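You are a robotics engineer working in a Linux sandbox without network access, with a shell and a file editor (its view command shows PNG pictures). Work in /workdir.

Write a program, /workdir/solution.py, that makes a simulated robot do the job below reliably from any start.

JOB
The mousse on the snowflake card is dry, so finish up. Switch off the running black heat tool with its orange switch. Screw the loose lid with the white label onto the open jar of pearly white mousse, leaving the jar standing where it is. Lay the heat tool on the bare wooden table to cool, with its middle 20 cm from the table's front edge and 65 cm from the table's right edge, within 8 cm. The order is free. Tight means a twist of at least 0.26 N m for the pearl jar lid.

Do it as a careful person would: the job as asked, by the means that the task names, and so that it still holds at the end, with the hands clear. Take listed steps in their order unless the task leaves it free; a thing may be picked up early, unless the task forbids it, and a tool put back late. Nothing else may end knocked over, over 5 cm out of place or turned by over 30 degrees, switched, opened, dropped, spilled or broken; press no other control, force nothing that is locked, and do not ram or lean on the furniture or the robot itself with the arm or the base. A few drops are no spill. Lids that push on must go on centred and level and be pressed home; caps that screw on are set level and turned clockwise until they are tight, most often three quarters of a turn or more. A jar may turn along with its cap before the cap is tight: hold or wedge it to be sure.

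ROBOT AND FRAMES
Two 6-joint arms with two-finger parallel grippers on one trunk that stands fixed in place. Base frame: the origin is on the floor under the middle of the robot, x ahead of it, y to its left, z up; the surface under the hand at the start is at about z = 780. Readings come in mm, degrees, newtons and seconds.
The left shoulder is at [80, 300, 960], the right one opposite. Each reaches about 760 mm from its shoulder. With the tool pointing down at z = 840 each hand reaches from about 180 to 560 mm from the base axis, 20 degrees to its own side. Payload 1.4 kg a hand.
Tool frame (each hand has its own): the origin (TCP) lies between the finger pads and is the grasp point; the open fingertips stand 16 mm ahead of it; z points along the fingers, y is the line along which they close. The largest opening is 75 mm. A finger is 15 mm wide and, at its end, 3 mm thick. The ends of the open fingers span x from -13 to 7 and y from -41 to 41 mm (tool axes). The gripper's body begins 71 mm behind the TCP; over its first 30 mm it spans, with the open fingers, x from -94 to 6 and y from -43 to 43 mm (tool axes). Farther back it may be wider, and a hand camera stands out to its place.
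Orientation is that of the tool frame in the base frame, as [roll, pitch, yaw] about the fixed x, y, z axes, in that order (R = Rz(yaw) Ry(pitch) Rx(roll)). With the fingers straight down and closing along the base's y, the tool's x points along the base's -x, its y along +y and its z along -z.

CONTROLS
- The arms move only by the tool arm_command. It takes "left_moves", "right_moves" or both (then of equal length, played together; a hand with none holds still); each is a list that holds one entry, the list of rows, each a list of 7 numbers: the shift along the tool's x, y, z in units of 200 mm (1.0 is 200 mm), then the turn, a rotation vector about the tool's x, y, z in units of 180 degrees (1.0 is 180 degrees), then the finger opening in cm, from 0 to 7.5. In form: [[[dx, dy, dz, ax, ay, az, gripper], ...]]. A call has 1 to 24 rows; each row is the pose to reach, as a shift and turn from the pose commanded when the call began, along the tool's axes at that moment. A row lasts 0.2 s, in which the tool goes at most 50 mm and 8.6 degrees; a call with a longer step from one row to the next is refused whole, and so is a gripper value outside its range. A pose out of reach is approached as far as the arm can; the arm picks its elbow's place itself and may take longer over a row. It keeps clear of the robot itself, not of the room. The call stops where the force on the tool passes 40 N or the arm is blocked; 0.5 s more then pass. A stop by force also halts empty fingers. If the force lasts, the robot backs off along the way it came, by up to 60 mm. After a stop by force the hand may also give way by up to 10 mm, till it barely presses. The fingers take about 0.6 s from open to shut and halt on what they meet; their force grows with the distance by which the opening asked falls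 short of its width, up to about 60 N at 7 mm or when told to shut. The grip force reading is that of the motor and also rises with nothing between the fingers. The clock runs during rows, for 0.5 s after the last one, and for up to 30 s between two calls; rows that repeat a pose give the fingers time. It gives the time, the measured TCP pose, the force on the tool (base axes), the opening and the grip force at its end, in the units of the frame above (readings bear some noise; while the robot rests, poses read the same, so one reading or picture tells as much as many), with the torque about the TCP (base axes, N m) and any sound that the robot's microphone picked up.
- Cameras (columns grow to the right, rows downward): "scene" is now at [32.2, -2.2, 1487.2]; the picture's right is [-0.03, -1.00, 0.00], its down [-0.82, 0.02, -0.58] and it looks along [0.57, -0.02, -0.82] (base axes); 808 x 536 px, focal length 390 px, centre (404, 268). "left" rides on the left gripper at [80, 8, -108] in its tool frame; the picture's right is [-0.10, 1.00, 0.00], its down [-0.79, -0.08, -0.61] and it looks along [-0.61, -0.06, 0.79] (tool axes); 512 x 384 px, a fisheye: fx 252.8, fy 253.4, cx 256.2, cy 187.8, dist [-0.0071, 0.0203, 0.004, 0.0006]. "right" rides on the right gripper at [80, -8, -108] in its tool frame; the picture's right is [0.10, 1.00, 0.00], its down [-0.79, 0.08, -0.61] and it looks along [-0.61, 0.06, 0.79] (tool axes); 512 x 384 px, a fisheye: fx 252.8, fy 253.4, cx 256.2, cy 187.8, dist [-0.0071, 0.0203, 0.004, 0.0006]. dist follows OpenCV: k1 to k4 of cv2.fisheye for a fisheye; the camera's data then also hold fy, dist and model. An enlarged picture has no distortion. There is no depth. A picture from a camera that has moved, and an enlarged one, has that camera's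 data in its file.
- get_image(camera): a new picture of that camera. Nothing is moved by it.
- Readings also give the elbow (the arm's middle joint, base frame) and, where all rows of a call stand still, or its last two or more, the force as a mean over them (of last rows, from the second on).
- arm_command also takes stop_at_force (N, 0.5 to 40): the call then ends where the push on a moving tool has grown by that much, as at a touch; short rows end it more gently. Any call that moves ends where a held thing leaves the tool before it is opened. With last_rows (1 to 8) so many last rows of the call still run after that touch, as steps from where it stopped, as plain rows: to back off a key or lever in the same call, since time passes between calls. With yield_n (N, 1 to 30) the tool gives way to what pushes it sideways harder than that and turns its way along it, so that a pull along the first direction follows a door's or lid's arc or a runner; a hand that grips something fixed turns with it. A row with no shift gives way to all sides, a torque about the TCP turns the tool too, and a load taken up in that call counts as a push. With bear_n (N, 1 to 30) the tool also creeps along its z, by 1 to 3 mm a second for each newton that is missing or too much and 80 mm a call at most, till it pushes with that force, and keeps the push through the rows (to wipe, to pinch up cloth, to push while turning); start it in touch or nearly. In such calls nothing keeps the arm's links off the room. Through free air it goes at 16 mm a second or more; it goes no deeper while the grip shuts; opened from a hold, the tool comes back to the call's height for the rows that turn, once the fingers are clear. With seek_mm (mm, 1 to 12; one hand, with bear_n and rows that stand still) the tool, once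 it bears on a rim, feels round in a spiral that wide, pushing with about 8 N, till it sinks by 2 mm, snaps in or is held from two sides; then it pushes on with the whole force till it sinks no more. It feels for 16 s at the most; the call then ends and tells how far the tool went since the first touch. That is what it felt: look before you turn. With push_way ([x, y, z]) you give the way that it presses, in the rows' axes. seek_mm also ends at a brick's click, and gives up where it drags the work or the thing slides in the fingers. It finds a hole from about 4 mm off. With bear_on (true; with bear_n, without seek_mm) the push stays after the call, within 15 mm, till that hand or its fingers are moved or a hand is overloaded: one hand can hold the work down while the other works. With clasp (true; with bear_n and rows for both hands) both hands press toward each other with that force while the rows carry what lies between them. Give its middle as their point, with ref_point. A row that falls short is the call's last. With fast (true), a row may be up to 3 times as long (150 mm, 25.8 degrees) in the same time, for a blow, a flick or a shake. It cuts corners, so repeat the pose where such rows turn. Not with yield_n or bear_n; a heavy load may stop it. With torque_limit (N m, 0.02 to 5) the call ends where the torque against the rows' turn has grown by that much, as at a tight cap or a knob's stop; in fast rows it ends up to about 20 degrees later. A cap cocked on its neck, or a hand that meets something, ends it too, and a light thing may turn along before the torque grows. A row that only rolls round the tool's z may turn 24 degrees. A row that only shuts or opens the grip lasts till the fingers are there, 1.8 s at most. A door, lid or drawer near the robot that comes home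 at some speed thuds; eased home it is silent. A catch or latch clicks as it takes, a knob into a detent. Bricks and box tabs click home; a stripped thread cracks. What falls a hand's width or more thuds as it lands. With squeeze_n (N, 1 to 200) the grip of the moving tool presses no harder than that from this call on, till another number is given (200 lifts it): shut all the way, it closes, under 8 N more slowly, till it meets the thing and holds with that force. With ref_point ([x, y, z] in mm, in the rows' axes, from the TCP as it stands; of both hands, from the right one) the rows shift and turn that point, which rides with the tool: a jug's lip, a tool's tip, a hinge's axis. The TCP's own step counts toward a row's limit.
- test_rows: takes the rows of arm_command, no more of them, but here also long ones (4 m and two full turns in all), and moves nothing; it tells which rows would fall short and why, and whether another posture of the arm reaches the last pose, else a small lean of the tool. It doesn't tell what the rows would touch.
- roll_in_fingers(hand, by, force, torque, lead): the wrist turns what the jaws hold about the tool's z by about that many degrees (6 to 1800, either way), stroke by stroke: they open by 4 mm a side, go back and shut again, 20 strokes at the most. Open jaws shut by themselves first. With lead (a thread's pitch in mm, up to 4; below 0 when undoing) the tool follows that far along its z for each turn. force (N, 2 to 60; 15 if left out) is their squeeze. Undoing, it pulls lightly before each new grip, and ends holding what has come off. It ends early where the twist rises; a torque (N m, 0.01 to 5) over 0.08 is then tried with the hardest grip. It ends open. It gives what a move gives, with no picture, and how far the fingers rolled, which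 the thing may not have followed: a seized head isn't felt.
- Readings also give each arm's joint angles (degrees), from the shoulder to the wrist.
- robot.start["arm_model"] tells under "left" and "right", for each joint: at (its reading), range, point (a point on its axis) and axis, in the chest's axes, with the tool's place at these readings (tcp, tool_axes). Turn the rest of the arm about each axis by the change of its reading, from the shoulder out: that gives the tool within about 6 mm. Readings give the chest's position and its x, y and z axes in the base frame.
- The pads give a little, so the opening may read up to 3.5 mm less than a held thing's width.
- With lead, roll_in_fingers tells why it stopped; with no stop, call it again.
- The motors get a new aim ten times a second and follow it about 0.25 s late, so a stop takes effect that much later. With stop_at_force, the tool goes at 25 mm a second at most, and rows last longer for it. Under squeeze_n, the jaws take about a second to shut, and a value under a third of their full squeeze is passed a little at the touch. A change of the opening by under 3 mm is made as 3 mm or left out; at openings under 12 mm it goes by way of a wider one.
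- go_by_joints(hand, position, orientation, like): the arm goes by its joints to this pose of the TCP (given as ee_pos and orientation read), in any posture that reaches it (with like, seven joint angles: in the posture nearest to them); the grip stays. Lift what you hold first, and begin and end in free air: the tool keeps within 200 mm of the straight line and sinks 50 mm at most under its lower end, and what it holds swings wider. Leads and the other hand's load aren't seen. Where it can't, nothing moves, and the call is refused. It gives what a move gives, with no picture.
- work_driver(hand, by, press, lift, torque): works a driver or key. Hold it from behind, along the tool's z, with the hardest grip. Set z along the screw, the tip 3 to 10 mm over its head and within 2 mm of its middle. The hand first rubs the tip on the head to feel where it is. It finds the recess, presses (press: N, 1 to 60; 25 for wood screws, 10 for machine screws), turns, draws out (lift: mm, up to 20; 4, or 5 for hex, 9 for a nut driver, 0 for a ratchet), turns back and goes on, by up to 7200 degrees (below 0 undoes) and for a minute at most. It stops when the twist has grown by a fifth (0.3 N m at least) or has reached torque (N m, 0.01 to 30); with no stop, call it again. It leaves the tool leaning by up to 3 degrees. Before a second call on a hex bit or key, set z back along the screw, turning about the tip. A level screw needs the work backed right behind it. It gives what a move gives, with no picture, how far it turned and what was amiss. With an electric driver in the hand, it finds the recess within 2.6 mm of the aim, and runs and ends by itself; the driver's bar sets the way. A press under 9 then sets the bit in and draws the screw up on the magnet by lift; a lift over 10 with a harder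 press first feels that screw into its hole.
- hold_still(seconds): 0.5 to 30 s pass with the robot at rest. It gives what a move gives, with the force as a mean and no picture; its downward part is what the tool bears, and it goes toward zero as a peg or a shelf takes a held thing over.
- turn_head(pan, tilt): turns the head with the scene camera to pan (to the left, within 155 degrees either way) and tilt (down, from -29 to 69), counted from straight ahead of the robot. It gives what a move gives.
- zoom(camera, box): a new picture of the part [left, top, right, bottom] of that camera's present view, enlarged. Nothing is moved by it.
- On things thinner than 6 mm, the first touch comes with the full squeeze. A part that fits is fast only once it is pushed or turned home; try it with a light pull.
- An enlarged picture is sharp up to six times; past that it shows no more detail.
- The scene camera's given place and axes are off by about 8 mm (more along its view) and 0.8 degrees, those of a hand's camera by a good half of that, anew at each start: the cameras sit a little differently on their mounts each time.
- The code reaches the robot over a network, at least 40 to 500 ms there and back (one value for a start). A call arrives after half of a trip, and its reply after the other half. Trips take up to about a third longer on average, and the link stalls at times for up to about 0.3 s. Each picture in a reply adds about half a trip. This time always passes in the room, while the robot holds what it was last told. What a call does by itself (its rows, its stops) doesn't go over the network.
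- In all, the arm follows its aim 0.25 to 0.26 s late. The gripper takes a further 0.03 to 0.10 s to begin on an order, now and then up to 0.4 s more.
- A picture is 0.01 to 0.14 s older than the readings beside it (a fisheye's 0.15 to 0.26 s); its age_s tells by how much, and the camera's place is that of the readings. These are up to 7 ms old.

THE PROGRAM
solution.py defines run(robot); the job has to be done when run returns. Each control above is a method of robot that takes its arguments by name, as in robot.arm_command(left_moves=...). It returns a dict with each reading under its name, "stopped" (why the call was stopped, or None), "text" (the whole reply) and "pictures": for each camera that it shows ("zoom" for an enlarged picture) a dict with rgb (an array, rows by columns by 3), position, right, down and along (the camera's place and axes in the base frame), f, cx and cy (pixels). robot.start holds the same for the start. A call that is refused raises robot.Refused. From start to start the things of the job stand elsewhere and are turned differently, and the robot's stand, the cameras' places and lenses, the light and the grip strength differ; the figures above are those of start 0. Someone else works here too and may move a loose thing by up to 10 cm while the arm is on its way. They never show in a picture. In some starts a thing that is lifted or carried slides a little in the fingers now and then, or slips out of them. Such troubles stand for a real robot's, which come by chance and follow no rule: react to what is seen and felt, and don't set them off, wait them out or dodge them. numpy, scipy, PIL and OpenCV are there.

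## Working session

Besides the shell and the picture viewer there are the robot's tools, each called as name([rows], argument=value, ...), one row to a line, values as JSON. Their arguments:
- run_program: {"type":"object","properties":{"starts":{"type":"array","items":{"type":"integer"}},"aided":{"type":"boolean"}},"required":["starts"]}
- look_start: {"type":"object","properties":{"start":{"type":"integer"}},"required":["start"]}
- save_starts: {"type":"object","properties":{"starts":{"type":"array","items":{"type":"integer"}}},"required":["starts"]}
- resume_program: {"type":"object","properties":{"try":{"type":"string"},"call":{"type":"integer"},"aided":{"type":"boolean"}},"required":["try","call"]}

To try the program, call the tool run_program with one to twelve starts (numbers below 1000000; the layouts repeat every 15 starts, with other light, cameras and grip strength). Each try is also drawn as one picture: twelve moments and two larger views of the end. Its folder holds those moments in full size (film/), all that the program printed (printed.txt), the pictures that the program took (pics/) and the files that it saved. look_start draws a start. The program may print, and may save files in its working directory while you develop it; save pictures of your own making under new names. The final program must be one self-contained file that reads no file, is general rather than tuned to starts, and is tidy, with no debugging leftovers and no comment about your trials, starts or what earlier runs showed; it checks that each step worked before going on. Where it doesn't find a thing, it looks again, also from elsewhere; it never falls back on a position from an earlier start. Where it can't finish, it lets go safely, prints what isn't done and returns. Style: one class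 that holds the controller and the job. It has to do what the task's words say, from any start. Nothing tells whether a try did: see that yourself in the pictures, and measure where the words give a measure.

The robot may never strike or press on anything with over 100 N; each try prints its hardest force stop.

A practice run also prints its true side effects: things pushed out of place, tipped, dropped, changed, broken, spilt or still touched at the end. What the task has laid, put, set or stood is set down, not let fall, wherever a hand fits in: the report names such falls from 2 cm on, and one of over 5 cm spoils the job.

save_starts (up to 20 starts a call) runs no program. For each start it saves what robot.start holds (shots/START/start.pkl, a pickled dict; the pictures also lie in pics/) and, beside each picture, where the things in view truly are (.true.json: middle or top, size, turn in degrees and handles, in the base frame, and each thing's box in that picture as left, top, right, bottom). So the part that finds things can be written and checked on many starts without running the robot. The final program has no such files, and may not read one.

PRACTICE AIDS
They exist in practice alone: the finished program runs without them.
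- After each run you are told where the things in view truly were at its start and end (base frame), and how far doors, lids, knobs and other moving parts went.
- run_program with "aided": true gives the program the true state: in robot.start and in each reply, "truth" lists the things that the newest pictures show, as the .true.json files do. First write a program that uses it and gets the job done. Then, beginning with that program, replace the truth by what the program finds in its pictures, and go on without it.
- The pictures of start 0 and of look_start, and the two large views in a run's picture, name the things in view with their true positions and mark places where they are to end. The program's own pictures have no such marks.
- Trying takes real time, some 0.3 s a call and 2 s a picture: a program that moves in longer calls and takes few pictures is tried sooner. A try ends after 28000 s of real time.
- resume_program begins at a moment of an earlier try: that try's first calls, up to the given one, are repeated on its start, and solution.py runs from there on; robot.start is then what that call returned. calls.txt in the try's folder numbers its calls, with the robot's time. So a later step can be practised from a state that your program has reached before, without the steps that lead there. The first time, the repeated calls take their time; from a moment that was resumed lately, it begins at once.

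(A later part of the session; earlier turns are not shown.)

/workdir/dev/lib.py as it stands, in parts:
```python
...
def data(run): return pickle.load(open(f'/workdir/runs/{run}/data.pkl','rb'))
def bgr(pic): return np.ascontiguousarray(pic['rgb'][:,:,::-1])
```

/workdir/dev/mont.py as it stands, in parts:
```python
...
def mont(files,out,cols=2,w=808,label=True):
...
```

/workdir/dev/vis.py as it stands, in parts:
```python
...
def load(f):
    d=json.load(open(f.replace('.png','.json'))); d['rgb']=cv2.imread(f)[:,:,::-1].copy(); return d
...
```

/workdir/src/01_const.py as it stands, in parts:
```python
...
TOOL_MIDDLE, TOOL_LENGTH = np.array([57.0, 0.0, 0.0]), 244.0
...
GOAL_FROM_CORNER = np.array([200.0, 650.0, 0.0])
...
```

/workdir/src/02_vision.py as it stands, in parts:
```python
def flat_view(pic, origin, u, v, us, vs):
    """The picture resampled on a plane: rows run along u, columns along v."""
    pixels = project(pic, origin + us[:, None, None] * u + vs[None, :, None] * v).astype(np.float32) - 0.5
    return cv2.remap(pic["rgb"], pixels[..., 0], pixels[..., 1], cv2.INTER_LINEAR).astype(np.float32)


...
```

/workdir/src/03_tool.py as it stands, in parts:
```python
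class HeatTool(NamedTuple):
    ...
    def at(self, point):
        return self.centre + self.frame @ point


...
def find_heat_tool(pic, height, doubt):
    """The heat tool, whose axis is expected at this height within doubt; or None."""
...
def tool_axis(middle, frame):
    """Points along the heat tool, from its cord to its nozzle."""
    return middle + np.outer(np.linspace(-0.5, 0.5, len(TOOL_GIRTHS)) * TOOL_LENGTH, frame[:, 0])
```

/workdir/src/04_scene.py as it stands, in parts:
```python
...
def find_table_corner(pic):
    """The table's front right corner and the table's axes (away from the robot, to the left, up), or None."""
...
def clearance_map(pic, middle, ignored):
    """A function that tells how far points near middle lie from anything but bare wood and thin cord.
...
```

```bash
cd /workdir && cat dev/mk.sh dev/dbg.py dev/e7.py dev/e8.py dev/lib.py dev/mont.py dev/show.py
```

```text
#!/bin/bash
cd /workdir; cat src/[0-8]*.py dev/dbg.py "$@" > solution.py; python3 -m py_compile solution.py

import pickle
np.set_printoptions(precision=1, suppress=True, linewidth=200)
class Dev(CraftJob):
    def __init__(s, robot):
        s.truth = {}; s.data = []; super().__init__(robot); s.note(robot.start); s.verbose = False
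    def note(s, rep):
        t = rep.get('truth')
        if t:
            for x in (t['things'] if isinstance(t, dict) else t): s.truth[x['name']] = x
    def take(s, rep):
        s.note(rep); return super().take(rep)
    def T(s, n): return np.array(s.truth[n]['centre'], float)
    def tr(s, *names):
        out = []
        for n in names:
            t = s.truth.get(n)
            if t: out.append(f"{n.split()[-1]} {[int(v) for v in t['centre']]} {t.get('yaw', t.get('now'))} {t.get('tilt', '')}")
        return ' '.join(out)
    def show(s, h, tag='', *names):
        l = s.state
        print(tag, h[0], 't', l['clock'], s.pose(h)[0], 'F', s.force(h), 'T', np.round(np.array(l[h+'_torque'])*100), 'w', l[h+'_grip_width'], s.tr(*names), l['stopped'] or '')
    def keep(s, tag, pic, **kw):
        s.data.append(dict(tag=tag, pic=pic, poses={h: s.pose(h) for h in s.chain}, width={h: s.width(h) for h in s.chain}, truth=dict(s.truth), **kw)); return pic
    def close_up(s, camera, point, radius):
        import sys
        return s.keep(sys._getframe(1).f_code.co_name, super().close_up(camera, point, radius), point=point, camera=camera)
    def turn_head(s, pan, tilt):
        return s.keep(f'head{pan}', super().turn_head(pan, tilt))
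    def steer(s, hand, *a, **k):
        import sys
        try: super().steer(hand, *a, **k)
        finally:
            f = sys._getframe(1); names = []
            while f and f.f_code.co_name != 'run': names.append(f.f_code.co_name); f = f.f_back
            if s.verbose and s.verbose(names):
                s.show(hand, '/'.join(n for n in names[::-1] if n not in ('follow', 'move'))[-34:], *(('heat tool', 'heat tool switch', 'wire stand') if hand == 'right' else ('pearl jar lid', 'pearl mousse jar')))
    def dump(s): pickle.dump(s.data, open('data.pkl', 'wb'))
    def look_at_heat_tool(s, tool):
        t = super().look_at_heat_tool(tool); p, R = s.pose('right')
        print('    tool', t.centre, Rotation.from_matrix(t.frame).as_euler('ZYX', degrees=True), round(t.rocker_angle, 1), t.running, 'end', (p + R @ FINGER_END - t.centre) @ t.frame); return t
def run(robot):
    j = Dev(robot); h='left'
    lid, jar = (j.T(n) for n in ('pearl jar lid','pearl mousse jar'))
    j.calibrate(h)
    yaw=heading(lid-[60,300,0]); top=np.r_[lid[:2],793.5]; n=Z
    def goto(back,up,**k):
        R=levelled(n)@pointing(yaw,LID_LEAN); out=levelled(n)@turn(Z,yaw)@X
        j.settle(h, top+n*up+out*back-R@PAD, R, **k)
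    def look(tag):
        nonlocal top,n
        pic=j.keep(tag,j.close_up(h,top,58)); f=find_label(pic,top)
        if f is None: print(tag,'none'); return
        top,n=f; p,R=j.pose(h); fr=levelled(n)@turn(Z,yaw)
        print(tag,top,np.degrees(n[:2]),'pad rel',(p+R@PAD-top)@fr)
    def grasp():
        goto(22,25,within=3); look('a')
        goto(22,-4.5,within=1.5); look('c')
        goto(0,-4.5,within=1.5,pace=4); look('e')
        j.set_grip(h,0,squeeze_n=45); look('f')
    grasp(); n0=n
    p,R=j.pose(h); j.move(h,p+[0,0,55],R,pace=10); top=top+j.pose(h)[0]-p; look('g')
    p,R=j.pose(h); held=(top-p)@R; up=n@R; n=n0
    rim=jar+[0,0,15]; yaw=heading(jar-[60,300,0])+105
    def carry(back,gap,**k):
        R=levelled(n)@pointing(yaw,LID_LEAN); out=levelled(n)@turn(Z,yaw)@X
        j.settle(h, rim+n*(gap+LID_HEIGHT)+out*back-R@held, R, **k)
    carry(38,32,within=3)
    rim=find_rim(j.keep('j1',j.close_up(h,rim,58)),rim,n); print('rim',rim)
    carry(0,32,within=1.5)
    p,R=j.pose(h); top=p+R@held
    pic=j.keep('j2',j.close_up(h,rim,58)); eye=pic['position']; bottom=top-n*LID_HEIGHT
    def shown(P):
        Q=eye+(P-eye)*(((bottom-eye)@n)/((P-eye)@n))[...,None]
        return np.linalg.norm(Q-bottom,axis=-1)>LID_RADIUS+3
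    rim=find_rim(pic,rim,n,shown)
    carry(0,4,within=1); carry(0,-6,tries=1,pace=3)
    def tr(): 
        L,J=j.truth['pearl jar lid'],j.truth['pearl mousse jar']; return f"lid {L['centre']} {L['yaw']} {L['tilt']} jar {J['centre']} {J['yaw']} {J['tilt']}"
    log=[]
    def rep(tag):
        l=j.state; p,R=j.pose(h); q=j.joints(h); w=np.r_[l['left_mean force'] if 'left_mean force' in l else l['left_wrist_force'],l['left_torque']]
        log.append((tag,aim.copy(),q,w,j.forward(h,q)[2]))
        print(tag,'c',p+R@held,'tilt',np.degrees((R@up-n)[:2]),'F',w[:3],'T',np.round(w[3:]*100),'e',aim-q,tr(),l['stopped'] or '')
    def press(angles,forces,**kw):
        nonlocal aim
        p0,R0,_=j.forward(h,aim); q=j.joints(h); steps=[]
        for a,f in zip(angles,forces):
            R=turn(n,-a)@Rs; p=c-n*a/360*4-R@held
            q=j.inverse(h,p,R,q)[0]; J=j.forward(h,q)[2]
            F=-n*f; tau=J.T@np.r_[F,np.cross(R@held,F)/200]/1000
            aim=q+np.degrees(tau/STIFFNESS)
            p1,R1,_=j.forward(h,aim); steps.append(((p1-p0)@R0,rotvec(R0.T@R1)))
        j.send(h,steps+steps[-1:]*2,**kw)
    aim=j.joints(h)+j.slack[h]; p,Rs=j.pose(h); Rs=levelled(n)@pointing(yaw,LID_LEAN); c=rim+n*7; rep('0')
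    f0=0
    for f in (4,8,12,16,20,25,16):
        press([0]*3,np.linspace(f0,f,4)[1:]); f0=f; rep(f'f{f}')
    for k in range(7):
        press(k*30+np.arange(1,6)*6,[16]*5); rep(f'a{k*30+30}')
    press([210]*4,[12,8,4,0]); rep('rel')
    p,R=j.pose(h); top=p+R@held; look('k')
    j.set_grip(h,7.5); yaw-=210; goto(22,8,tries=1,pace=5); goto(22,25,tries=1)
    for k in range(3):
        yaw+=70; goto(22,25,tries=1)
    grasp(); print(tr())
    p,Rs=j.pose(h); held=(top-p)@Rs; up=n@Rs; c=top; aim=j.joints(h)+j.slack[h]
    press([0]*5,np.linspace(0,25,6)[1:]); rep('f25')
    for k in range(21):
        press(k*10+np.arange(1,3)*5,[25]*2); rep(f'b{k*10+10}')
        if j.state['left_torque'][2]>.6 or j.state['stopped']: break
    pickle.dump(log,open('log.pkl','wb'))
    j.dump()
def run(robot):
    j = Dev(robot); j.verbose = lambda n: 'bear' in n or ('carry_heat_tool' in n and 'home_in' not in n)
    try:
        j.park('left'); j.park('right')
        for k in range(2):
            if j.lay_heat_tool(): print('laid'); break
        for k in range(2):
            if j.switch_off(): print('off'); break
    finally: j.dump()
import glob,pickle,sys
exec(''.join(open(f).read() for f in sorted(glob.glob('/workdir/src/[0-8]*.py'))))
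np.set_printoptions(precision=2,suppress=True,linewidth=200)
sys.path.insert(0,'/workdir/dev')
from mont import mont
def data(run): return pickle.load(open(f'/workdir/runs/{run}/data.pkl','rb'))
def bgr(pic): return np.ascontiguousarray(pic['rgb'][:,:,::-1])
import sys,cv2,numpy as np
def mont(files,out,cols=2,w=808,label=True):
    ims=[]
    for f in files:
        im=cv2.imread(f) if isinstance(f,str) else f
        h=int(im.shape[0]*w/im.shape[1]); im=cv2.resize(im,(w,h),interpolation=cv2.INTER_CUBIC if w>im.shape[1] else cv2.INTER_AREA)
        if label and isinstance(f,str): cv2.putText(im,'/'.join(f.split('/')[-3:]).replace('/pics',''),(4,14),0,0.45,(0,255,255),1)
        ims.append(im)
    H=max(i.shape[0] for i in ims)
    ims=[np.vstack([i,np.zeros((H-i.shape[0],w,3),np.uint8)]) for i in ims]
    while len(ims)%cols: ims.append(ims[0]*0)
    cv2.imwrite(out,np.vstack([np.hstack(ims[i:i+cols]) for i in range(0,len(ims),cols)]))
if __name__=='__main__':
    mont(sys.argv[4:],sys.argv[1],int(sys.argv[2]),int(sys.argv[3]))
import sys,pickle,cv2,numpy as np
sys.path.insert(0,'/workdir/dev')
from mont import mont
out,cols,w=sys.argv[1],int(sys.argv[2]),int(sys.argv[3]); tags=sys.argv[4].split(','); ims=[]
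for r in sys.argv[5:]:
    for e in pickle.load(open(f'/workdir/runs/{r}/data.pkl','rb')):
        if e['tag'] in tags:
            im=np.ascontiguousarray(e['pic']['rgb'][:,:,::-1]); print(r,e['tag'],im.shape,e['pic']['f'])
            cv2.putText(im,r+' '+e['tag'],(4,20),0,0.7,(0,255,255),2); ims.append(im)
mont(ims,out,cols,w)
```

View /workdir/start0/pics/000_scene.png

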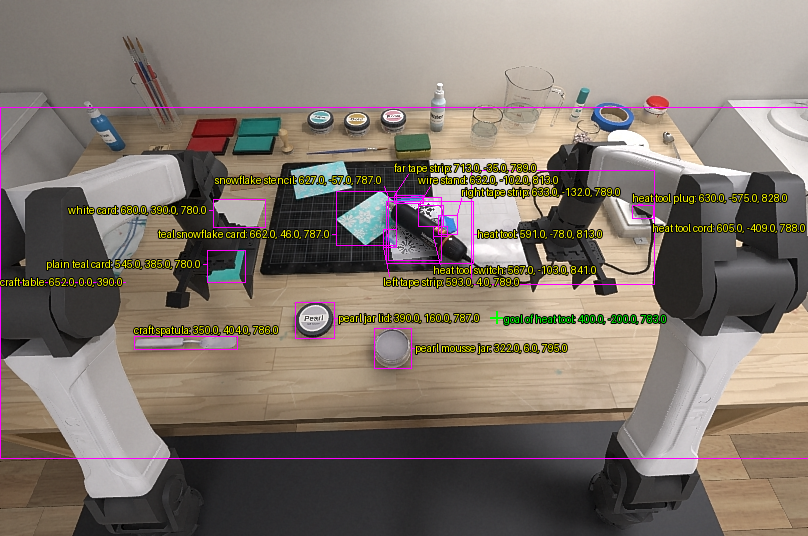

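```bash
cd /workdir && ls runs runs/014* && cut -c1-220 runs/014*/printed.txt | head -70
```

```text
runs:
002_start0
003_start0
003_start3
004_start2
004_start5
004_start8
005_start0
006_start0
007_start0
008_start0
009_start0
010_start0
011_start8
012_start8
013_start5
013_start8
014_start8

runs/014_start8:
calls.txt
data.pkl
film
film.png
pics
printed.txt
solution.py
   table 0.238 0.083
lay_heat_tool/carry_heat_tool r t 15.2 [611.  -83.9 926. ] F [-12.9  -2.7  -1.6] T [ 1. -9.  0.] w 75.0 tool [641, -28, 813] 45.0 0 switch [617, -53, 841] 14.0  stand [682, -52, 813] 0.0  
    tool [601.1 -65.5 814. ] [46.5  1.6  0.2] 11.8 True end [ 12.9 -17.6  66.5]
    tool [602.8 -65.8 814.2] [47.   0.9  1.2] 8.2 True end [20.3  0.7 25.9]
y_heat_tool/carry_heat_tool/settle r t 21.5 [621.6 -45.7 816.7] F [-5.3 -2.   1.3] T [-7.  3. -2.] w 75.0 tool [641, -28, 813] 45.0 0 switch [617, -53, 841] 14.0  stand [682, -52, 813] 0.0  
y_heat_tool/carry_heat_tool/settle r t 22.5 [620.8 -46.4 811.8] F [-5.6 -1.5  1.1] T [-2.  3. -6.] w 75.0 tool [641, -28, 813] 45.0 0 switch [617, -53, 841] 14.0  stand [682, -52, 813] 0.0  
y_heat_tool/carry_heat_tool/settle r t 26.1 [617.3 -48.  814.3] F [-0.6 -0.3 -3.7] T [ 4. -7. -5.] w 51.5 tool [636, -28, 814] 45.0 1 switch [613, -53, 843] 14.0  stand [677, -52, 813] 0.0  
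y_heat_tool/carry_heat_tool/settle r t 27.9 [616.3 -48.8 829.1] F [12.6  4.3 -2.2] T [-5. 11.  5.] w 51.5 tool [635, -30, 828] 45.0 2 switch [612, -54, 857] 14.0  stand [676, -54, 827] 0.0  
y_heat_tool/carry_heat_tool/settle r t 29.3 [618.8 -49.2 824. ] F [-5.9 -2.9 -4.2] T [-4. -3. -1.] w 51.5 tool [637, -29, 824] 45.0 1 switch [613, -53, 852] 14.0  stand [678, -53, 823] 0.0  
y_heat_tool/carry_heat_tool/settle r t 30.6 [622.7 -45.2 833.9] F [ 3.8  1.  -3.7] T [-7.  4.  3.] w 51.5 tool [642, -26, 834] 45.0 0 switch [617, -51, 862] 14.0  stand [682, -50, 834] 0.0  
lay_heat_tool/carry_heat_tool r t 35.4 [ 456.7 -205.4  828.3] F [ 5.3  0.4 -4. ] T [-10.   1.   0.] w 51.5 tool [467, -180, 830] 64.0 1 switch [452, -211, 857] 14.0  stand [513, -189, 830] 0.0  
ol/carry_heat_tool/let_go/set_down r t 36.8 [ 451.7 -206.1  820.8] F [-0.7  0.  -0.7] T [-13.   9.   0.] w 51.5 tool [463, -181, 823] 64.0 0 switch [447, -212, 851] 14.0  stand [509, -190, 823] 0.0  
ol/carry_heat_tool/let_go/set_down r t 38.2 [ 449.3 -205.4  813.7] F [ 0.7  0.3 -1.4] T [-4.  8.  4.] w 51.5 tool [461, -181, 816] 64.0 0 switch [445, -212, 844] 14.0  stand [507, -191, 815] 0.0  
ol/carry_heat_tool/let_go/set_down r t 39.5 [ 447.6 -205.1  806.3] F [-0.9 -1.1  0.3] T [-6.  9.  2.] w 51.5 tool [459, -180, 808] 64.0 1 switch [444, -212, 836] 14.0  stand [505, -190, 808] 0.0  
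ol/carry_heat_tool/let_go/set_down r t 40.9 [ 449.6 -204.9  803.6] F [-0.9 -0.4  2.1] T [-18.  15.   0.] w 51.5 tool [461, -180, 806] 64.0 1 switch [446, -211, 834] 14.0  stand [507, -190, 806] 0.0  
ol/carry_heat_tool/let_go/set_down r t 42.3 [ 452.1 -204.   803.4] F [-2.3 -0.5  4.3] T [-28.  19.  -2.] w 51.5 tool [463, -179, 807] 64.0 1 switch [448, -211, 834] 14.0  stand [509, -188, 807] 0.0  
ol/carry_heat_tool/let_go/set_down r t 43.7 [ 455.1 -202.7  802.9] F [-3.2  0.   8.5] T [-31.  22.  -2.] w 51.5 tool [466, -177, 806] 64.0 1 switch [450, -209, 834] 14.0  stand [512, -187, 807] 0.0  
t_tool/carry_heat_tool/let_go/park r t 48.0 [ 421.8 -268.7  874.4] F [ 0.7  0.2 -2.8] T [-8.  0. -2.] w 75.0 tool [467, -177, 806] 65.0 0 switch [452, -209, 834] 14.0  stand [513, -186, 806] 0.0  
t_tool/carry_heat_tool/let_go/park r t 51.4 [ 271.1 -399.7  898.8] F [-1.5  0.6 -0.1] T [ 6. -3.  5.] w 75.0 tool [467, -177, 806] 65.0 0 switch [452, -209, 834] 14.0  stand [513, -186, 806] 0.0  
   table 0.24 0.085
lay_heat_tool/carry_heat_tool r t 59.6 [ 465.4 -226.5  919.3] F [-7.9 -2.  -1.5] T [ 0. -9. -4.] w 75.0 tool [467, -177, 806] 65.0 0 switch [452, -209, 834] 14.0  stand [513, -186, 806] 0.0  
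    tool [ 442.8 -224.1  804. ] [65.2 -2.1  1. ] 17.3 True end [ 20.8 -17.9  65.4]
    tool [ 442.3 -225.3  803.9] [65.3 -0.8  1.1] 11.8 True end [25.5  1.3 27.2]
y_heat_tool/carry_heat_tool/settle r t 65.0 [ 456.4 -202.6  809.1] F [-0.2 -1.4  3. ] T [-5.  1.  2.] w 75.0 tool [468, -176, 806] 66.0 2 switch [455, -208, 834] 14.0  stand [514, -184, 804] -0.0  
y_heat_tool/carry_heat_tool/settle r t 65.9 [ 454.6 -202.   803.3] F [-1.6 -0.8  2.6] T [-3. -7. -9.] w 75.0 tool [467, -173, 806] 68.0 2 switch [455, -206, 834] 14.0  stand [514, -180, 804] -0.0  
y_heat_tool/carry_heat_tool/settle r t 69.6 [ 443.1 -203.   807.6] F [-0.6  0.5 -6.5] T [-11.  -1.   1.] w 53.0 tool [455, -172, 809] 71.0 4 switch [446, -205, 838] 14.0  stand [503, -175, 806] 0.4  
y_heat_tool/carry_heat_tool/settle r t 71.3 [ 451.5 -199.7  824.5] F [ 1.6 -0.4 -3.8] T [-3.  6.  7.] w 53.0 tool [463, -168, 826] 71.0 2 switch [453, -201, 854] 14.0  stand [511, -172, 825] 0.4  
lay_heat_tool/carry_heat_tool r t 73.1 [ 470.2 -193.8  848.3] F [ 0.   0.6 -0.1] T [ 6. 11.  4.] w 12.9 tool [477, -168, 806] 76.0 1 switch [468, -201, 834] 13.9  stand [524, -168, 807] 0.0  stopped in row 6 (right hand)
Traceback (most recent call last):
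  File "solution.py", line 810, in run
    if j.lay_heat_tool(): print('laid'); break
       ~~~~~~~~~~~~~~~^^
  File "solution.py", line 762, in lay_heat_tool
    self.carry_heat_tool(tool, goal, room)
    ~~~~~~~~~~~~~~~~~~~~^^^^^^^^^^^^^^^^^^
  File "solution.py", line 747, in carry_heat_tool
    self.follow("right", [(middle + s * shift + 20 * Z + turn(Z, s * angle) @ (p - middle), turn(Z, s * angle) @ R)
    ~~~~~~~~~~~^^^^^^^^^^^^^^^^^^^^^^^^^^^^^^^^^^^^^^^^^^^^^^^^^^^^^^^^^^^^^^^^^^^^^^^^^^^^^^^^^^^^^^^^^^^^^^^^^^^^
  File "solution.py", line 512, in follow
    self.steer(hand, start, aims, 1, **options)
    ~~~~~~~~~~^^^^^^^^^^^^^^^^^^^^^^^^^^^^^^^^^
  File "solution.py", line 795, in steer
    try: super().steer(hand, *a, **k)
         ~~~~~~~~~~~~~^^^^^^^^^^^^^^^
  File "solution.py", line 501, in steer
    raise Mishap(f"the {hand} hand was stopped: {stopped}")
<run_path>.Mishap: the right hand was stopped: stopped in row 6 (right hand): the held thing left the tool; the commanded pose is now the measured one
```

View /workdir/runs/014_start8/film.png

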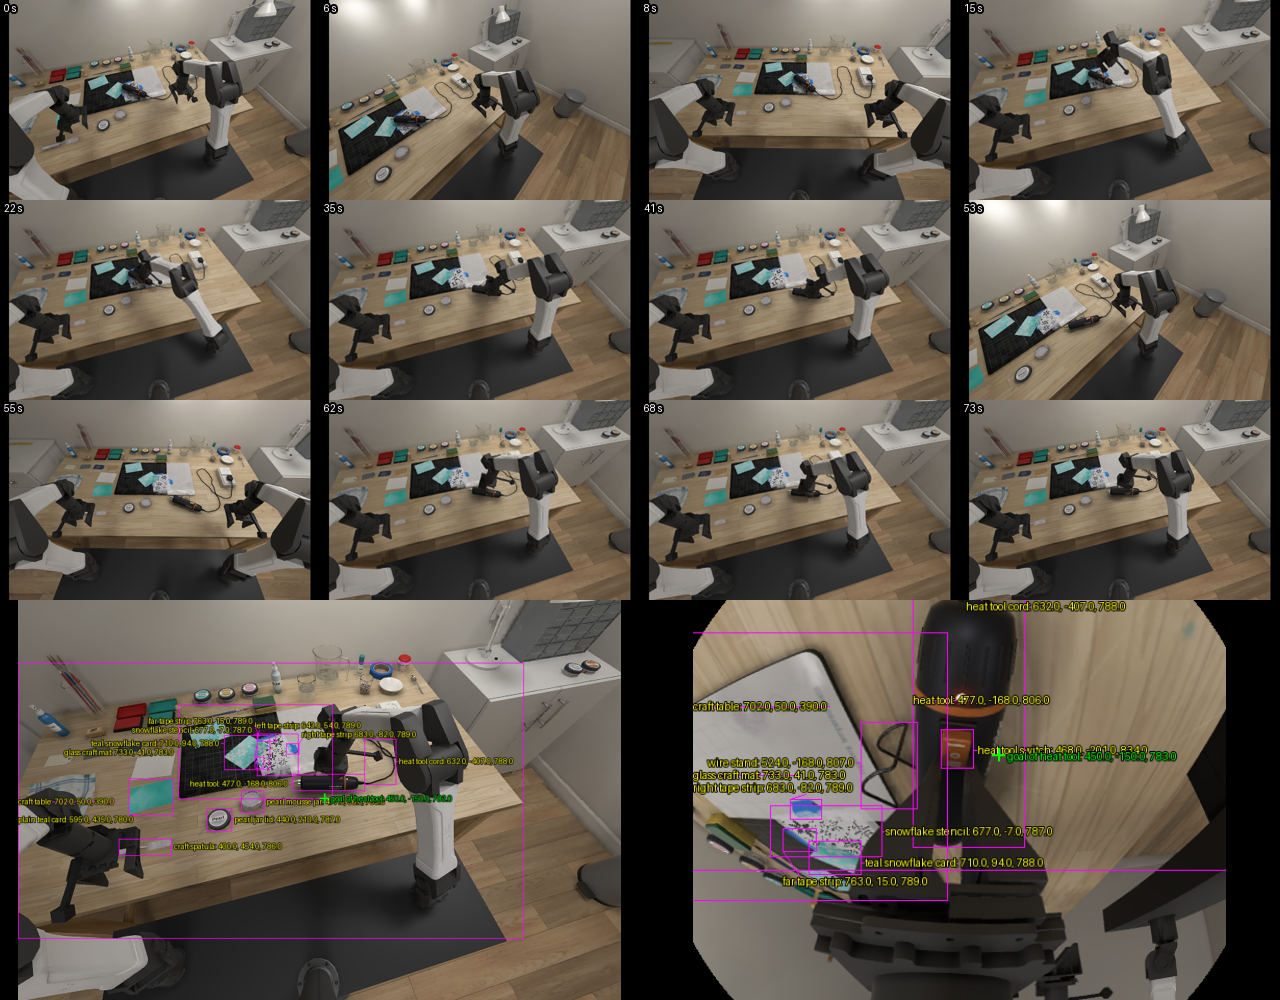

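```bash
cd /workdir && python3 - <<'E'
exec(open('dev/lib.py').read())
import json
t=json.load(open(glob.glob('shots/0/pics/*scene*.true.json')[0]))
for x in (t['things'] if isinstance(t,dict) else t):
    if any(k in x['name'] for k in ('heat','stand','pearl','mat','table')): print({k:v for k,v in x.items() if k not in('box',)})
D=data('014_start8'); print([(e['tag'],e['pic']['rgb'].shape) for e in D])
E
ls runs/014_start8/pics runs/014_start8/film
```

```text
{'name': 'heat tool switch', 'centre': [567.0, -103.0, 841.0], 'handles': [[567.0, -102.0, 845.0]], 'moves': 'turns', 'axis': [-0.71, 0.7, 0.0], 'pivot': [567.0, -103.0, 840.0], 'now': 14.0, 'shut_open': [0.0, 14.0]}
{'name': 'pearl mousse jar', 'centre': [322.0, 6.0, 795.0], 'size': [70.0, 70.0, 30.0], 'yaw': 79.0, 'tilt': 0, 'foot_top_z': [780.0, 810.0]}
{'name': 'heat tool', 'centre': [591.0, -78.0, 813.0], 'size': [244.0, 52.0, 52.0], 'yaw': 45.0, 'tilt': 0, 'foot_top_z': [787.0, 839.0]}
{'name': 'craft table', 'centre': [652.0, 0.0, 390.0], 'size': [1700.0, 903.0, 780.0], 'yaw': -90.0, 'tilt': 0, 'foot_top_z': [0.0, 780.0]}
{'name': 'pearl jar lid', 'centre': [390.0, 160.0, 787.0], 'size': [73.0, 73.0, 14.0], 'yaw': -90.0, 'tilt': 0, 'foot_top_z': [780.0, 793.0]}
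{'name': 'heat tool cord', 'centre': [605.0, -409.0, 788.0], 'corners': [[814.0, -410.0, 783.0], [506.0, -164.0, 813.0], [482.0, -530.0, 783.0], [600.0, -575.0, 839.0]], 'top_z': 839.0}
{'name': 'wire stand', 'centre': [632.0, -102.0, 813.0], 'handles': [[632.0, -113.0, 835.0]], 'moves': 'turns', 'axis': [0.0, 0.0, 1.0], 'pivot': [638.0, -60.0, 813.0], 'now': 0.0, 'shut_open': [0.0, 65.0]}
{'name': 'heat tool plug', 'centre': [630.0, -575.0, 828.0], 'size': [36.0, 40.0, 43.0], 'yaw': -90.0, 'tilt': 0, 'foot_top_z': [806.0, 849.0]}
[('head-45', (536, 808, 3)), ('head0', (536, 808, 3)), ('spot', (536, 808, 3)), ('head-15', (536, 808, 3)), ('calibrate', (512, 512, 3)), ('look_at_heat_tool', (512, 512, 3)), ('look_at_heat_tool', (512, 512, 3)), ('head-45', (536, 808, 3)), ('head0', (536, 808, 3)), ('spot', (536, 808, 3)), ('head-15', (536, 808, 3)), ('look_at_heat_tool', (512, 512, 3)), ('look_at_heat_tool', (512, 512, 3))]
runs/014_start8/film:
00_0s.png
01_6s.png
02_8s.png
03_15s.png
04_22s.png
05_35s.png
06_41s.png
07_53s.png
08_55s.png
09_62s.png
10_68s.png
11_73s.png

runs/014_start8/pics:
000_left.json
000_left.png
000_right.json
000_right.png
000_scene.json
000_scene.png
005_scene.json
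005_scene.png
007_scene.json
007_scene.png
008_zoom.json
008_zoom.png
010_scene.json
010_scene.png
012_zoom.json
012_zoom.png
016_zoom.json
016_zoom.png
019_zoom.json
019_zoom.png
043_scene.json
043_scene.png
045_scene.json
045_scene.png
046_zoom.json
046_zoom.png
048_scene.json
048_scene.png
051_zoom.json
051_zoom.png
054_zoom.json
054_zoom.png
```

```bash
cd /workdir && python3 - <<'E'
exec(open('dev/lib.py').read())
ims=[bgr(e['pic']) for e in data('014_start8') if e['tag'] in('spot',)]
ims=[cv2.convertScaleAbs(i,alpha=1.6) for i in ims]
ims+= [cv2.imread('runs/014_start8/film/11_73s.png')]
mont(ims,'pics/a.png',3,520)
E
ls runs/00[345]*/pics | head -80
```

```text
runs/003_start0/pics:
000_left.json
000_left.png
000_right.json
000_right.png
000_scene.json
000_scene.png
002_zoom.json
002_zoom.png
012_zoom.json
012_zoom.png
022_zoom.json
022_zoom.png
025_zoom.json
025_zoom.png
029_zoom.json
029_zoom.png
038_zoom.json
038_zoom.png
048_zoom.json
048_zoom.png
052_zoom.json
052_zoom.png
055_zoom.json
055_zoom.png
065_zoom.json
065_zoom.png
075_zoom.json
075_zoom.png
078_zoom.json
078_zoom.png
082_zoom.json
082_zoom.png
084_zoom.json
084_zoom.png
086_zoom.json
086_zoom.png
089_zoom.json
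089_zoom.png
091_zoom.json
091_zoom.png
094_zoom.json
094_zoom.png
096_zoom.json
096_zoom.png
098_zoom.json
098_zoom.png
101_zoom.json
101_zoom.png
103_zoom.json
103_zoom.png
106_zoom.json
106_zoom.png
108_zoom.json
108_zoom.png
110_zoom.json
110_zoom.png
113_zoom.json
113_zoom.png
115_zoom.json
115_zoom.png
117_zoom.json
117_zoom.png
120_zoom.json
120_zoom.png
122_zoom.json
122_zoom.png
124_zoom.json
124_zoom.png
126_zoom.json
126_zoom.png
129_zoom.json
129_zoom.png

runs/003_start3/pics:
000_left.json
000_left.png
000_right.json
000_right.png
000_scene.json
```

View /workdir/pics/a.png

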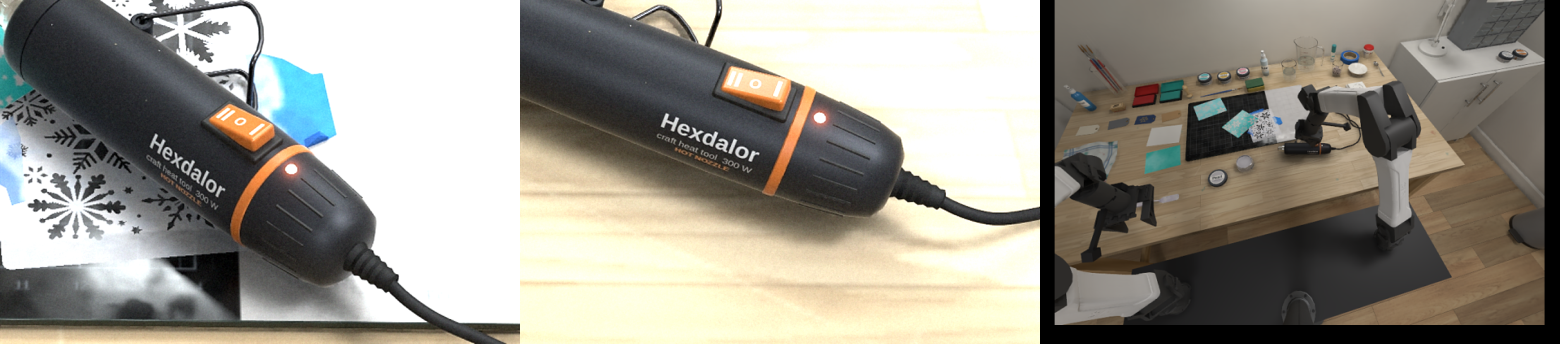

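```bash
cd /workdir && python3 - <<'E'
exec(open('dev/lib.py').read())
D=data('014_start8')
pic=[e for e in D if e['tag']=='head-15'][0]['pic']
c=find_table_corner(D[0]['pic']); goal=c[0]+c[1]@GOAL_FROM_CORNER
tool=find_heat_tool(D[2]['pic'],809,4); print(goal,tool.at(TOOL_MIDDLE))
axis=tool_axis(tool.at(TOOL_MIDDLE),tool.frame)
room=clearance_map(pic,goal,axis)
g=np.arange(-300,301,1.0)
P=goal+g[:,None,None]*X+g[None,:,None]*Y
r=room(P); flat=flat_view(pic,goal,X,Y,g,g)[...,::-1]
im=flat.copy(); im[r<1]=im[r<1]*0.5+[0,0,120]; im[np.abs(r-45)<0.7]=[0,255,0]
cv2.circle(im,(300,300),4,(255,0,0),-1)
cv2.imwrite('pics/a.png',im[::-1,::-1])
E
```

```text
   table 0.238 0.083
[ 464. -180.  780.] [661.14 -32.12 811.67][ WARN:0@0.925] global loadsave.cpp:1063 imwrite_ Unsupported depth image for selected encoder is fallbacked to CV_8U.
```

View /workdir/pics/a.png

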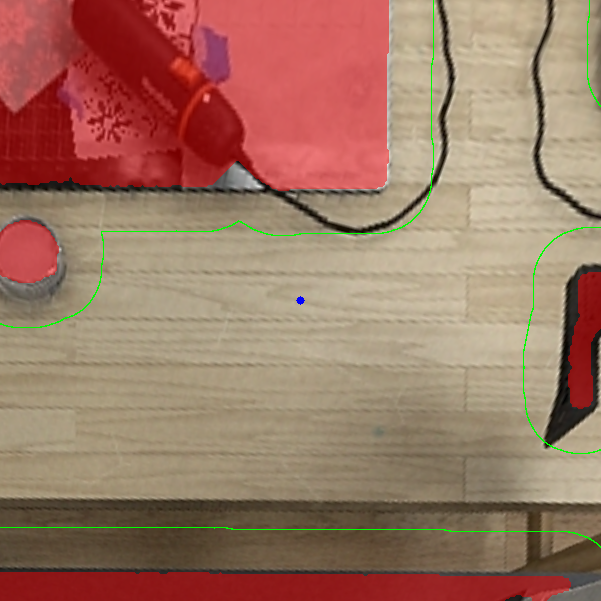

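```bash
cd /workdir && cut -c1-210 runs/012*/printed.txt | sed 's/  */ /g' | head -60
```

```text
 tool fit [620.9 -72. 810.9 44.6 -0.6 -1.3 14.8] 0.99 1.0
 lamp 253.0
 tool fit [601.6 -64.1 814.6 46. -0.5 0. 11.8] 0.86 0.87
 tool fit [601.6 -65.8 814.9 46. -0.4 0.6 11.8] 0.85 0.86
 tool fit [601.5 -67.1 814.9 45.6 0.4 0.4 11.8] 0.88 1.0
 tool fit [602.1 -66.6 814.6 45.8 0.6 0.7 11.8] 0.88 0.86
 tip [11.9 -1.1 38.9]
bear r t 32.5 [608.3 -64.7 865.1] F [-3.4 -1.2 2.6] T [-5. 5. 2.] w 0.0 tool [641, -28, 813] 45.0 0 switch [617, -53, 841] 13.8 stand [682, -52, 813] 0.0 
 tool fit [602.4 -68.3 813.1 45.8 1. 0.7 11.8] 0.88 0.72
 tip [10.7 -1.4 35.5]
bear r t 35.0 [611.3 -65.6 863.4] F [1.6 1.4 5.6] T [ 6. 7. -2.] w 0.0 tool [641, -28, 813] 45.0 0 switch [617, -53, 841] 13.7 stand [682, -52, 813] 0.0 
 tool fit [601.2 -71.5 812.8 44.8 3.5 -0. 11.8] 0.87 0.74
 tip [13.8 -3.2 34.9]
bear r t 37.5 [616. -66.4 861.5] F [-2.7 0.2 6.6] T [12. -2. 1.] w 0.0 tool [642, -29, 813] 45.0 2 switch [618, -54, 841] 13.7 stand [682, -52, 812] 0.0 
 tool fit [600.4 -73.6 812.1 44.6 7.2 1.5 22.1] 0.85 0.97
 tip [16.6 -5.2 35.3]
bear r t 40.0 [611.4 -82.1 846.9] F [-2.2 -0.8 7.3] T [ 9. -9. -3.] w 0.0 tool [642, -34, 817] 41.0 8 switch [616, -61, 841] 13.9 stand [681, -61, 813] 0.0 
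 tool fit [595.5 -72.4 809.6 46.4 4.3 8.7 22.3] 0.79 1.0
 tip [ 6. -15.6 23.6]
bear r t 43.1 [608.5 -66. 857.7] F [ 1.9 0.1 -0.7] T [-7. 2. 3.] w 0.0 tool [641, -29, 813] 41.0 4 switch [614, -50, 841] 14.0 stand [680, -56, 817] 0.0 
 tool fit [600.9 -65.5 816.9 41.3 0.1 0.3 11.8] 0.86 0.89
 tip [14.3 2. 56.2]
```

```bash
cd /workdir && cut -c1-260 runs/010*/printed.txt | sed 's/  */ /g; s/e \[[^]]*\]//' | head -60
```

```text
a [391.4 157.3 792.3] [-0.2 1.3] pad rel [20.8 1.4 25.6]
c [391.1 157.9 792.5] [-0.3 1.3] pad rel [22.9 -0.4 -4.7]
 [-0.3 1.3] pad rel [-1.6 1.2 -5.4]
f [392.5 157.5 793.2] [-0.5 1.3] pad rel [-1.7 0.1 -5.5]
g [391.8 157.1 848. ] [-0.6 1.4] pad rel [-1.6 0.2 -5.4]
 rim contrast 0.219
rim [316.6 -0.4 810.8]
 rim contrast 0.222
0 c [316.8 -0.7 819.7] tilt [ 0. -0.4] F [-2.7 1.3 0.3] T [1. 4. 0.]  lid [320.0, 5.0, 812.0] -11.0 2 jar [322.0, 6.0, 795.0] 80.0 0 
f4 c [317.8 -0.9 817. ] tilt [-0.1 -0.1] F [-1.3 1.1 3.5] T [ 4. 10. -2.]  lid [321.0, 5.0, 810.0] -11.0 1 jar [321.0, 5.0, 796.0] 79.0 1 
f8 c [317.3 -0.9 816.5] tilt [-0. -0.2] F [-1.2 1.2 7. ] T [ 2. 15. -3.]  lid [321.0, 5.0, 810.0] -11.0 1 jar [321.0, 5.0, 796.0] 79.0 1 
f12 c [316.8 -1.1 816. ] tilt [ 0.2 -0. ] F [ 2.4 -1.8 11.6] T [20. 33. -3.]  lid [321.0, 5.0, 810.0] -11.0 1 jar [321.0, 5.0, 795.0] 80.0 1 
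f16 c [316.3 -1.1 815.4] tilt [ 0.3 -0. ] F [-0.1 0.7 15.1] T [19. 34. -1.]  lid [321.0, 5.0, 810.0] -11.0 1 jar [321.0, 5.0, 795.0] 80.0 1 
f20 c [316.7 -0.5 814.9] tilt [ 0.6 -0.1] F [ 1.8 -2.2 19.4] T [46. 44. -1.]  lid [321.0, 5.0, 810.0] -11.0 1 jar [321.0, 5.0, 795.0] 80.0 0 
f25 c [314.6 0.5 813.1] tilt [ 0.9 -0.4] F [ 1.2 -0.8 23.1] T [55. 51. -2.]  lid [321.0, 5.0, 810.0] -11.0 0 jar [321.0, 5.0, 795.0] 80.0 0 
f16 c [316.4 -1.4 815.2] tilt [ 0.6 -0.1] F [-0.2 0.7 14.1] T [ 30. 42. -11.]  lid [321.0, 5.0, 809.0] -11.0 0 jar [321.0, 5.0, 795.0] 80.0 0 
a30 c [316.5 -1. 814.8] tilt [ 0.4 -0.1] F [ 1.1 -1.4 15.2] T [32. 28. 6.]  lid [321.0, 5.0, 809.0] -40.0 0 jar [321.0, 5.0, 795.0] 79.0 0 
a60 c [318.4 -1.3 814.6] tilt [0.2 0.2] F [ 1.3 -1.1 14.6] T [-22. -3. 7.]  lid [322.0, 4.0, 809.0] -69.0 0 jar [322.0, 4.0, 795.0] 77.0 0 
a90 c [320.1 -2.6 814.6] tilt [0.1 0.6] F [ 1.9 -0.1 14. ] T [-36. 19. 9.]  lid [324.0, 4.0, 808.0] -99.0 0 jar [324.0, 4.0, 795.0] 75.0 0 
a120 c [320.6 -3.7 814.3] tilt [0.2 1.1] F [ 1.7 0.5 14.8] T [-19. 36. 10.]  lid [324.0, 4.0, 808.0] -129.0 0 jar [324.0, 4.0, 795.0] 74.0 0 
a150 c [320.1 -4.5 814.2] tilt [0.3 1.5] F [ 0.8 0.2 14.4] T [-8. 45. 8.]  lid [323.0, 3.0, 808.0] -159.0 1 jar [324.0, 3.0, 795.0] 73.0 1 
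a180 c [319.3 -5.6 814.1] tilt [0.4 1.6] F [ 1.2 -0.3 14.7] T [ 1. 50. 12.]  lid [323.0, 3.0, 808.0] 171.0 1 jar [323.0, 3.0, 796.0] 73.0 1 
a210 c [318.6 -5.1 813.4] tilt [0.7 1.3] F [-0.7 1.1 14.2] T [16. 46. 10.]  lid [323.0, 3.0, 808.0] 140.0 1 jar [323.0, 3.0, 796.0] 73.0 1 
rel c [319.6 -3.7 815.4] tilt [0.2 1. ] F [ 0.6 -0.2 -0.6] T [-6. -1. 4.]  lid [323.0, 5.0, 808.0] 140.0 1 jar [323.0, 5.0, 796.0] 72.0 1 
k [319.5 -3.8 815.5] [-0.7 2.1] pad rel [ 1.4 -0.9 -5.5]
a [316.2 -1.2 815.6] [0.7 1.8] pad rel [21.7 -2.5 25.6]
c [317.9 0.6 815.7] [0.8 1.9] pad rel [20.7 0.1 -6.1]
 [0.9 1.9] pad rel [ 3.3 -0.9 -4.1]
f [316.9 -2.1 815. ] [0.7 1.9] pad rel [ 3.1 0.1 -4.2]
lid [322.0, 5.0, 807.0] 140.0 0 jar [322.0, 4.0, 795.0] 72.0 0
f25 c [314.7 -0.3 811.3] tilt [ 0.5 -0.5] F [ 1.7 -0.1 22.1] T [40. 54. -4.]  lid [322.0, 5.0, 807.0] 140.0 0 jar [322.0, 5.0, 795.0] 72.0 0 
b10 c [315. 0.2 811. ] tilt [ 0.6 -0.7] F [ 0.3 -0.6 22. ] T [ 9. 2. 10.]  lid [322.0, 5.0, 807.0] 131.0 0 jar [322.0, 5.0, 795.0] 72.0 0 
b20 c [314.8 0.7 810.8] tilt [ 0.5 -0.7] F [ 2.1 -2.2 22.2] T [53. 45. 5.]  lid [322.0, 5.0, 807.0] 121.0 0 jar [322.0, 5.0, 795.0] 72.0 0 
b30 c [315. 0.6 810.8] tilt [ 0.3 -0.7] F [ 1.9 -1.7 21.9] T [63. 41. 8.]  lid [322.0, 5.0, 807.0] 111.0 0 jar [322.0, 5.0, 795.0] 72.0 0 
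b40 c [316. -0.5 811.4] tilt [ 0.1 -0.7] F [ 0.2 0.3 22.4] T [19. 14. 8.]  lid [322.0, 5.0, 807.0] 101.0 0 jar [322.0, 5.0, 795.0] 72.0 0 
b50 c [315.5 0.4 810.4] tilt [ 0.2 -0.8] F [ 1.7 -2.4 22.7] T [38. 7. 20.]  lid [322.0, 5.0, 807.0] 92.0 0 jar [322.0, 5.0, 795.0] 72.0 0 
b60 c [315.8 0.3 810.9] tilt [ 0.2 -0.6] F [ 0.9 -0.9 22.6] T [14. -6. 27.]  lid [321.0, 5.0, 806.0] 82.0 0 jar [321.0, 5.0, 795.0] 67.0 0 
b70 c [316.4 0.8 811. ] tilt [ 0.2 -0.7] F [ 0.8 0. 22.7] T [-1. -7. 26.]  lid [321.0, 6.0, 806.0] 73.0 0 jar [321.0, 6.0, 795.0] 60.0 0 
b80 c [316.4 2. 810.7] tilt [ 0.2 -0.6] F [ 1.9 -0.8 22.8] T [14. -2. 30.]  lid [321.0, 7.0, 806.0] 62.0 0 jar [321.0, 7.0, 795.0] 52.0 0 
b90 c [317.5 1.3 811.3] tilt [ 0.2 -0.5] F [-0.1 1.2 22.8] T [ -2. -17. 29.]  lid [322.0, 8.0, 806.0] 53.0 0 jar [322.0, 8.0, 795.0] 43.0 0 
b100 c [317.8 1.2 811.1] tilt [ 0.2 -0.5] F [ 0.1 0.1 22.4] T [ 3. -6. 29.]  lid [322.0, 8.0, 806.0] 42.0 0 jar [322.0, 8.0, 795.0] 34.0 0 
b110 c [317.9 0.9 811.2] tilt [ 0. -0.3] F [-0.3 1.9 22. ] T [-3. -4. 27.]  lid [322.0, 8.0, 806.0] 32.0 0 jar [322.0, 8.0, 795.0] 25.0 0 
b120 c [317.1 0.7 810.9] tilt [-0. -0.3] F [ 1.5 0.5 22.3] T [-5. 13. 28.]  lid [321.0, 8.0, 806.0] 22.0 0 jar [321.0, 8.0, 795.0] 15.0 0 
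b130 c [317.7 0.5 811. ] tilt [-0.1 -0.2] F [-0.8 2. 22.5] T [-7. -6. 27.]  lid [322.0, 8.0, 806.0] 12.0 0 jar [322.0, 8.0, 795.0] 6.0 0 
b140 c [318. -0.2 811.1] tilt [-0.1 -0.2] F [-0.1 2.1 22. ] T [-14. 2. 24.]  lid [322.0, 8.0, 806.0] 2.0 0 jar [322.0, 8.0, 795.0] -4.0 0 
b150 c [317.8 -0.7 811. ] tilt [ 0. -0.1] F [-1.1 2.3 22.1] T [-18. -29. 26.]  lid [322.0, 8.0, 806.0] -8.0 0 jar [322.0, 8.0, 795.0] -14.0 0 
b160 c [317.2 -1.7 810.9] tilt [-0. 0.] F [ 0.3 0.8 22.8] T [ 4. 3. 32.]  lid [322.0, 7.0, 806.0] -17.0 0 jar [322.0, 7.0, 795.0] -23.0 0 
b170 c [317.5 -1.7 810.8] tilt [ 0.1 -0.1] F [-0.9 1.6 22.3] T [-19. -19. 30.]  lid [322.0, 7.0, 806.0] -28.0 0 jar [322.0, 7.0, 795.0] -33.0 0 
b180 c [316.8 -2.2 810.3] tilt [0.2 0.2] F [ 0. 0.3 22. ] T [ 4. 9. 27.]  lid [322.0, 7.0, 806.0] -38.0 0 jar [322.0, 7.0, 795.0] -43.0 0 
b190 c [316.6 -2.8 810.4] tilt [0.3 0.3] F [-1.5 2.6 22.4] T [-27. -19. 26.]  lid [322.0, 7.0, 806.0] -48.0 0 jar [322.0, 7.0, 795.0] -53.0 0 
b200 c [316. -2.2 810.1] tilt [0.4 0.3] F [ 0.3 0.6 22.4] T [ 0. 8. 27.]  lid [322.0, 6.0, 806.0] -58.0 0 jar [322.0, 6.0, 795.0] -63.0 0 
b210 c [314.4 -2. 809.8] tilt [0.6 0.4] F [-0.1 -0.2 22.1] T [19. -1. 27.]  lid [321.0, 6.0, 806.0] -68.0 0 jar [321.0, 6.0, 795.0] -73.0 0 
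```

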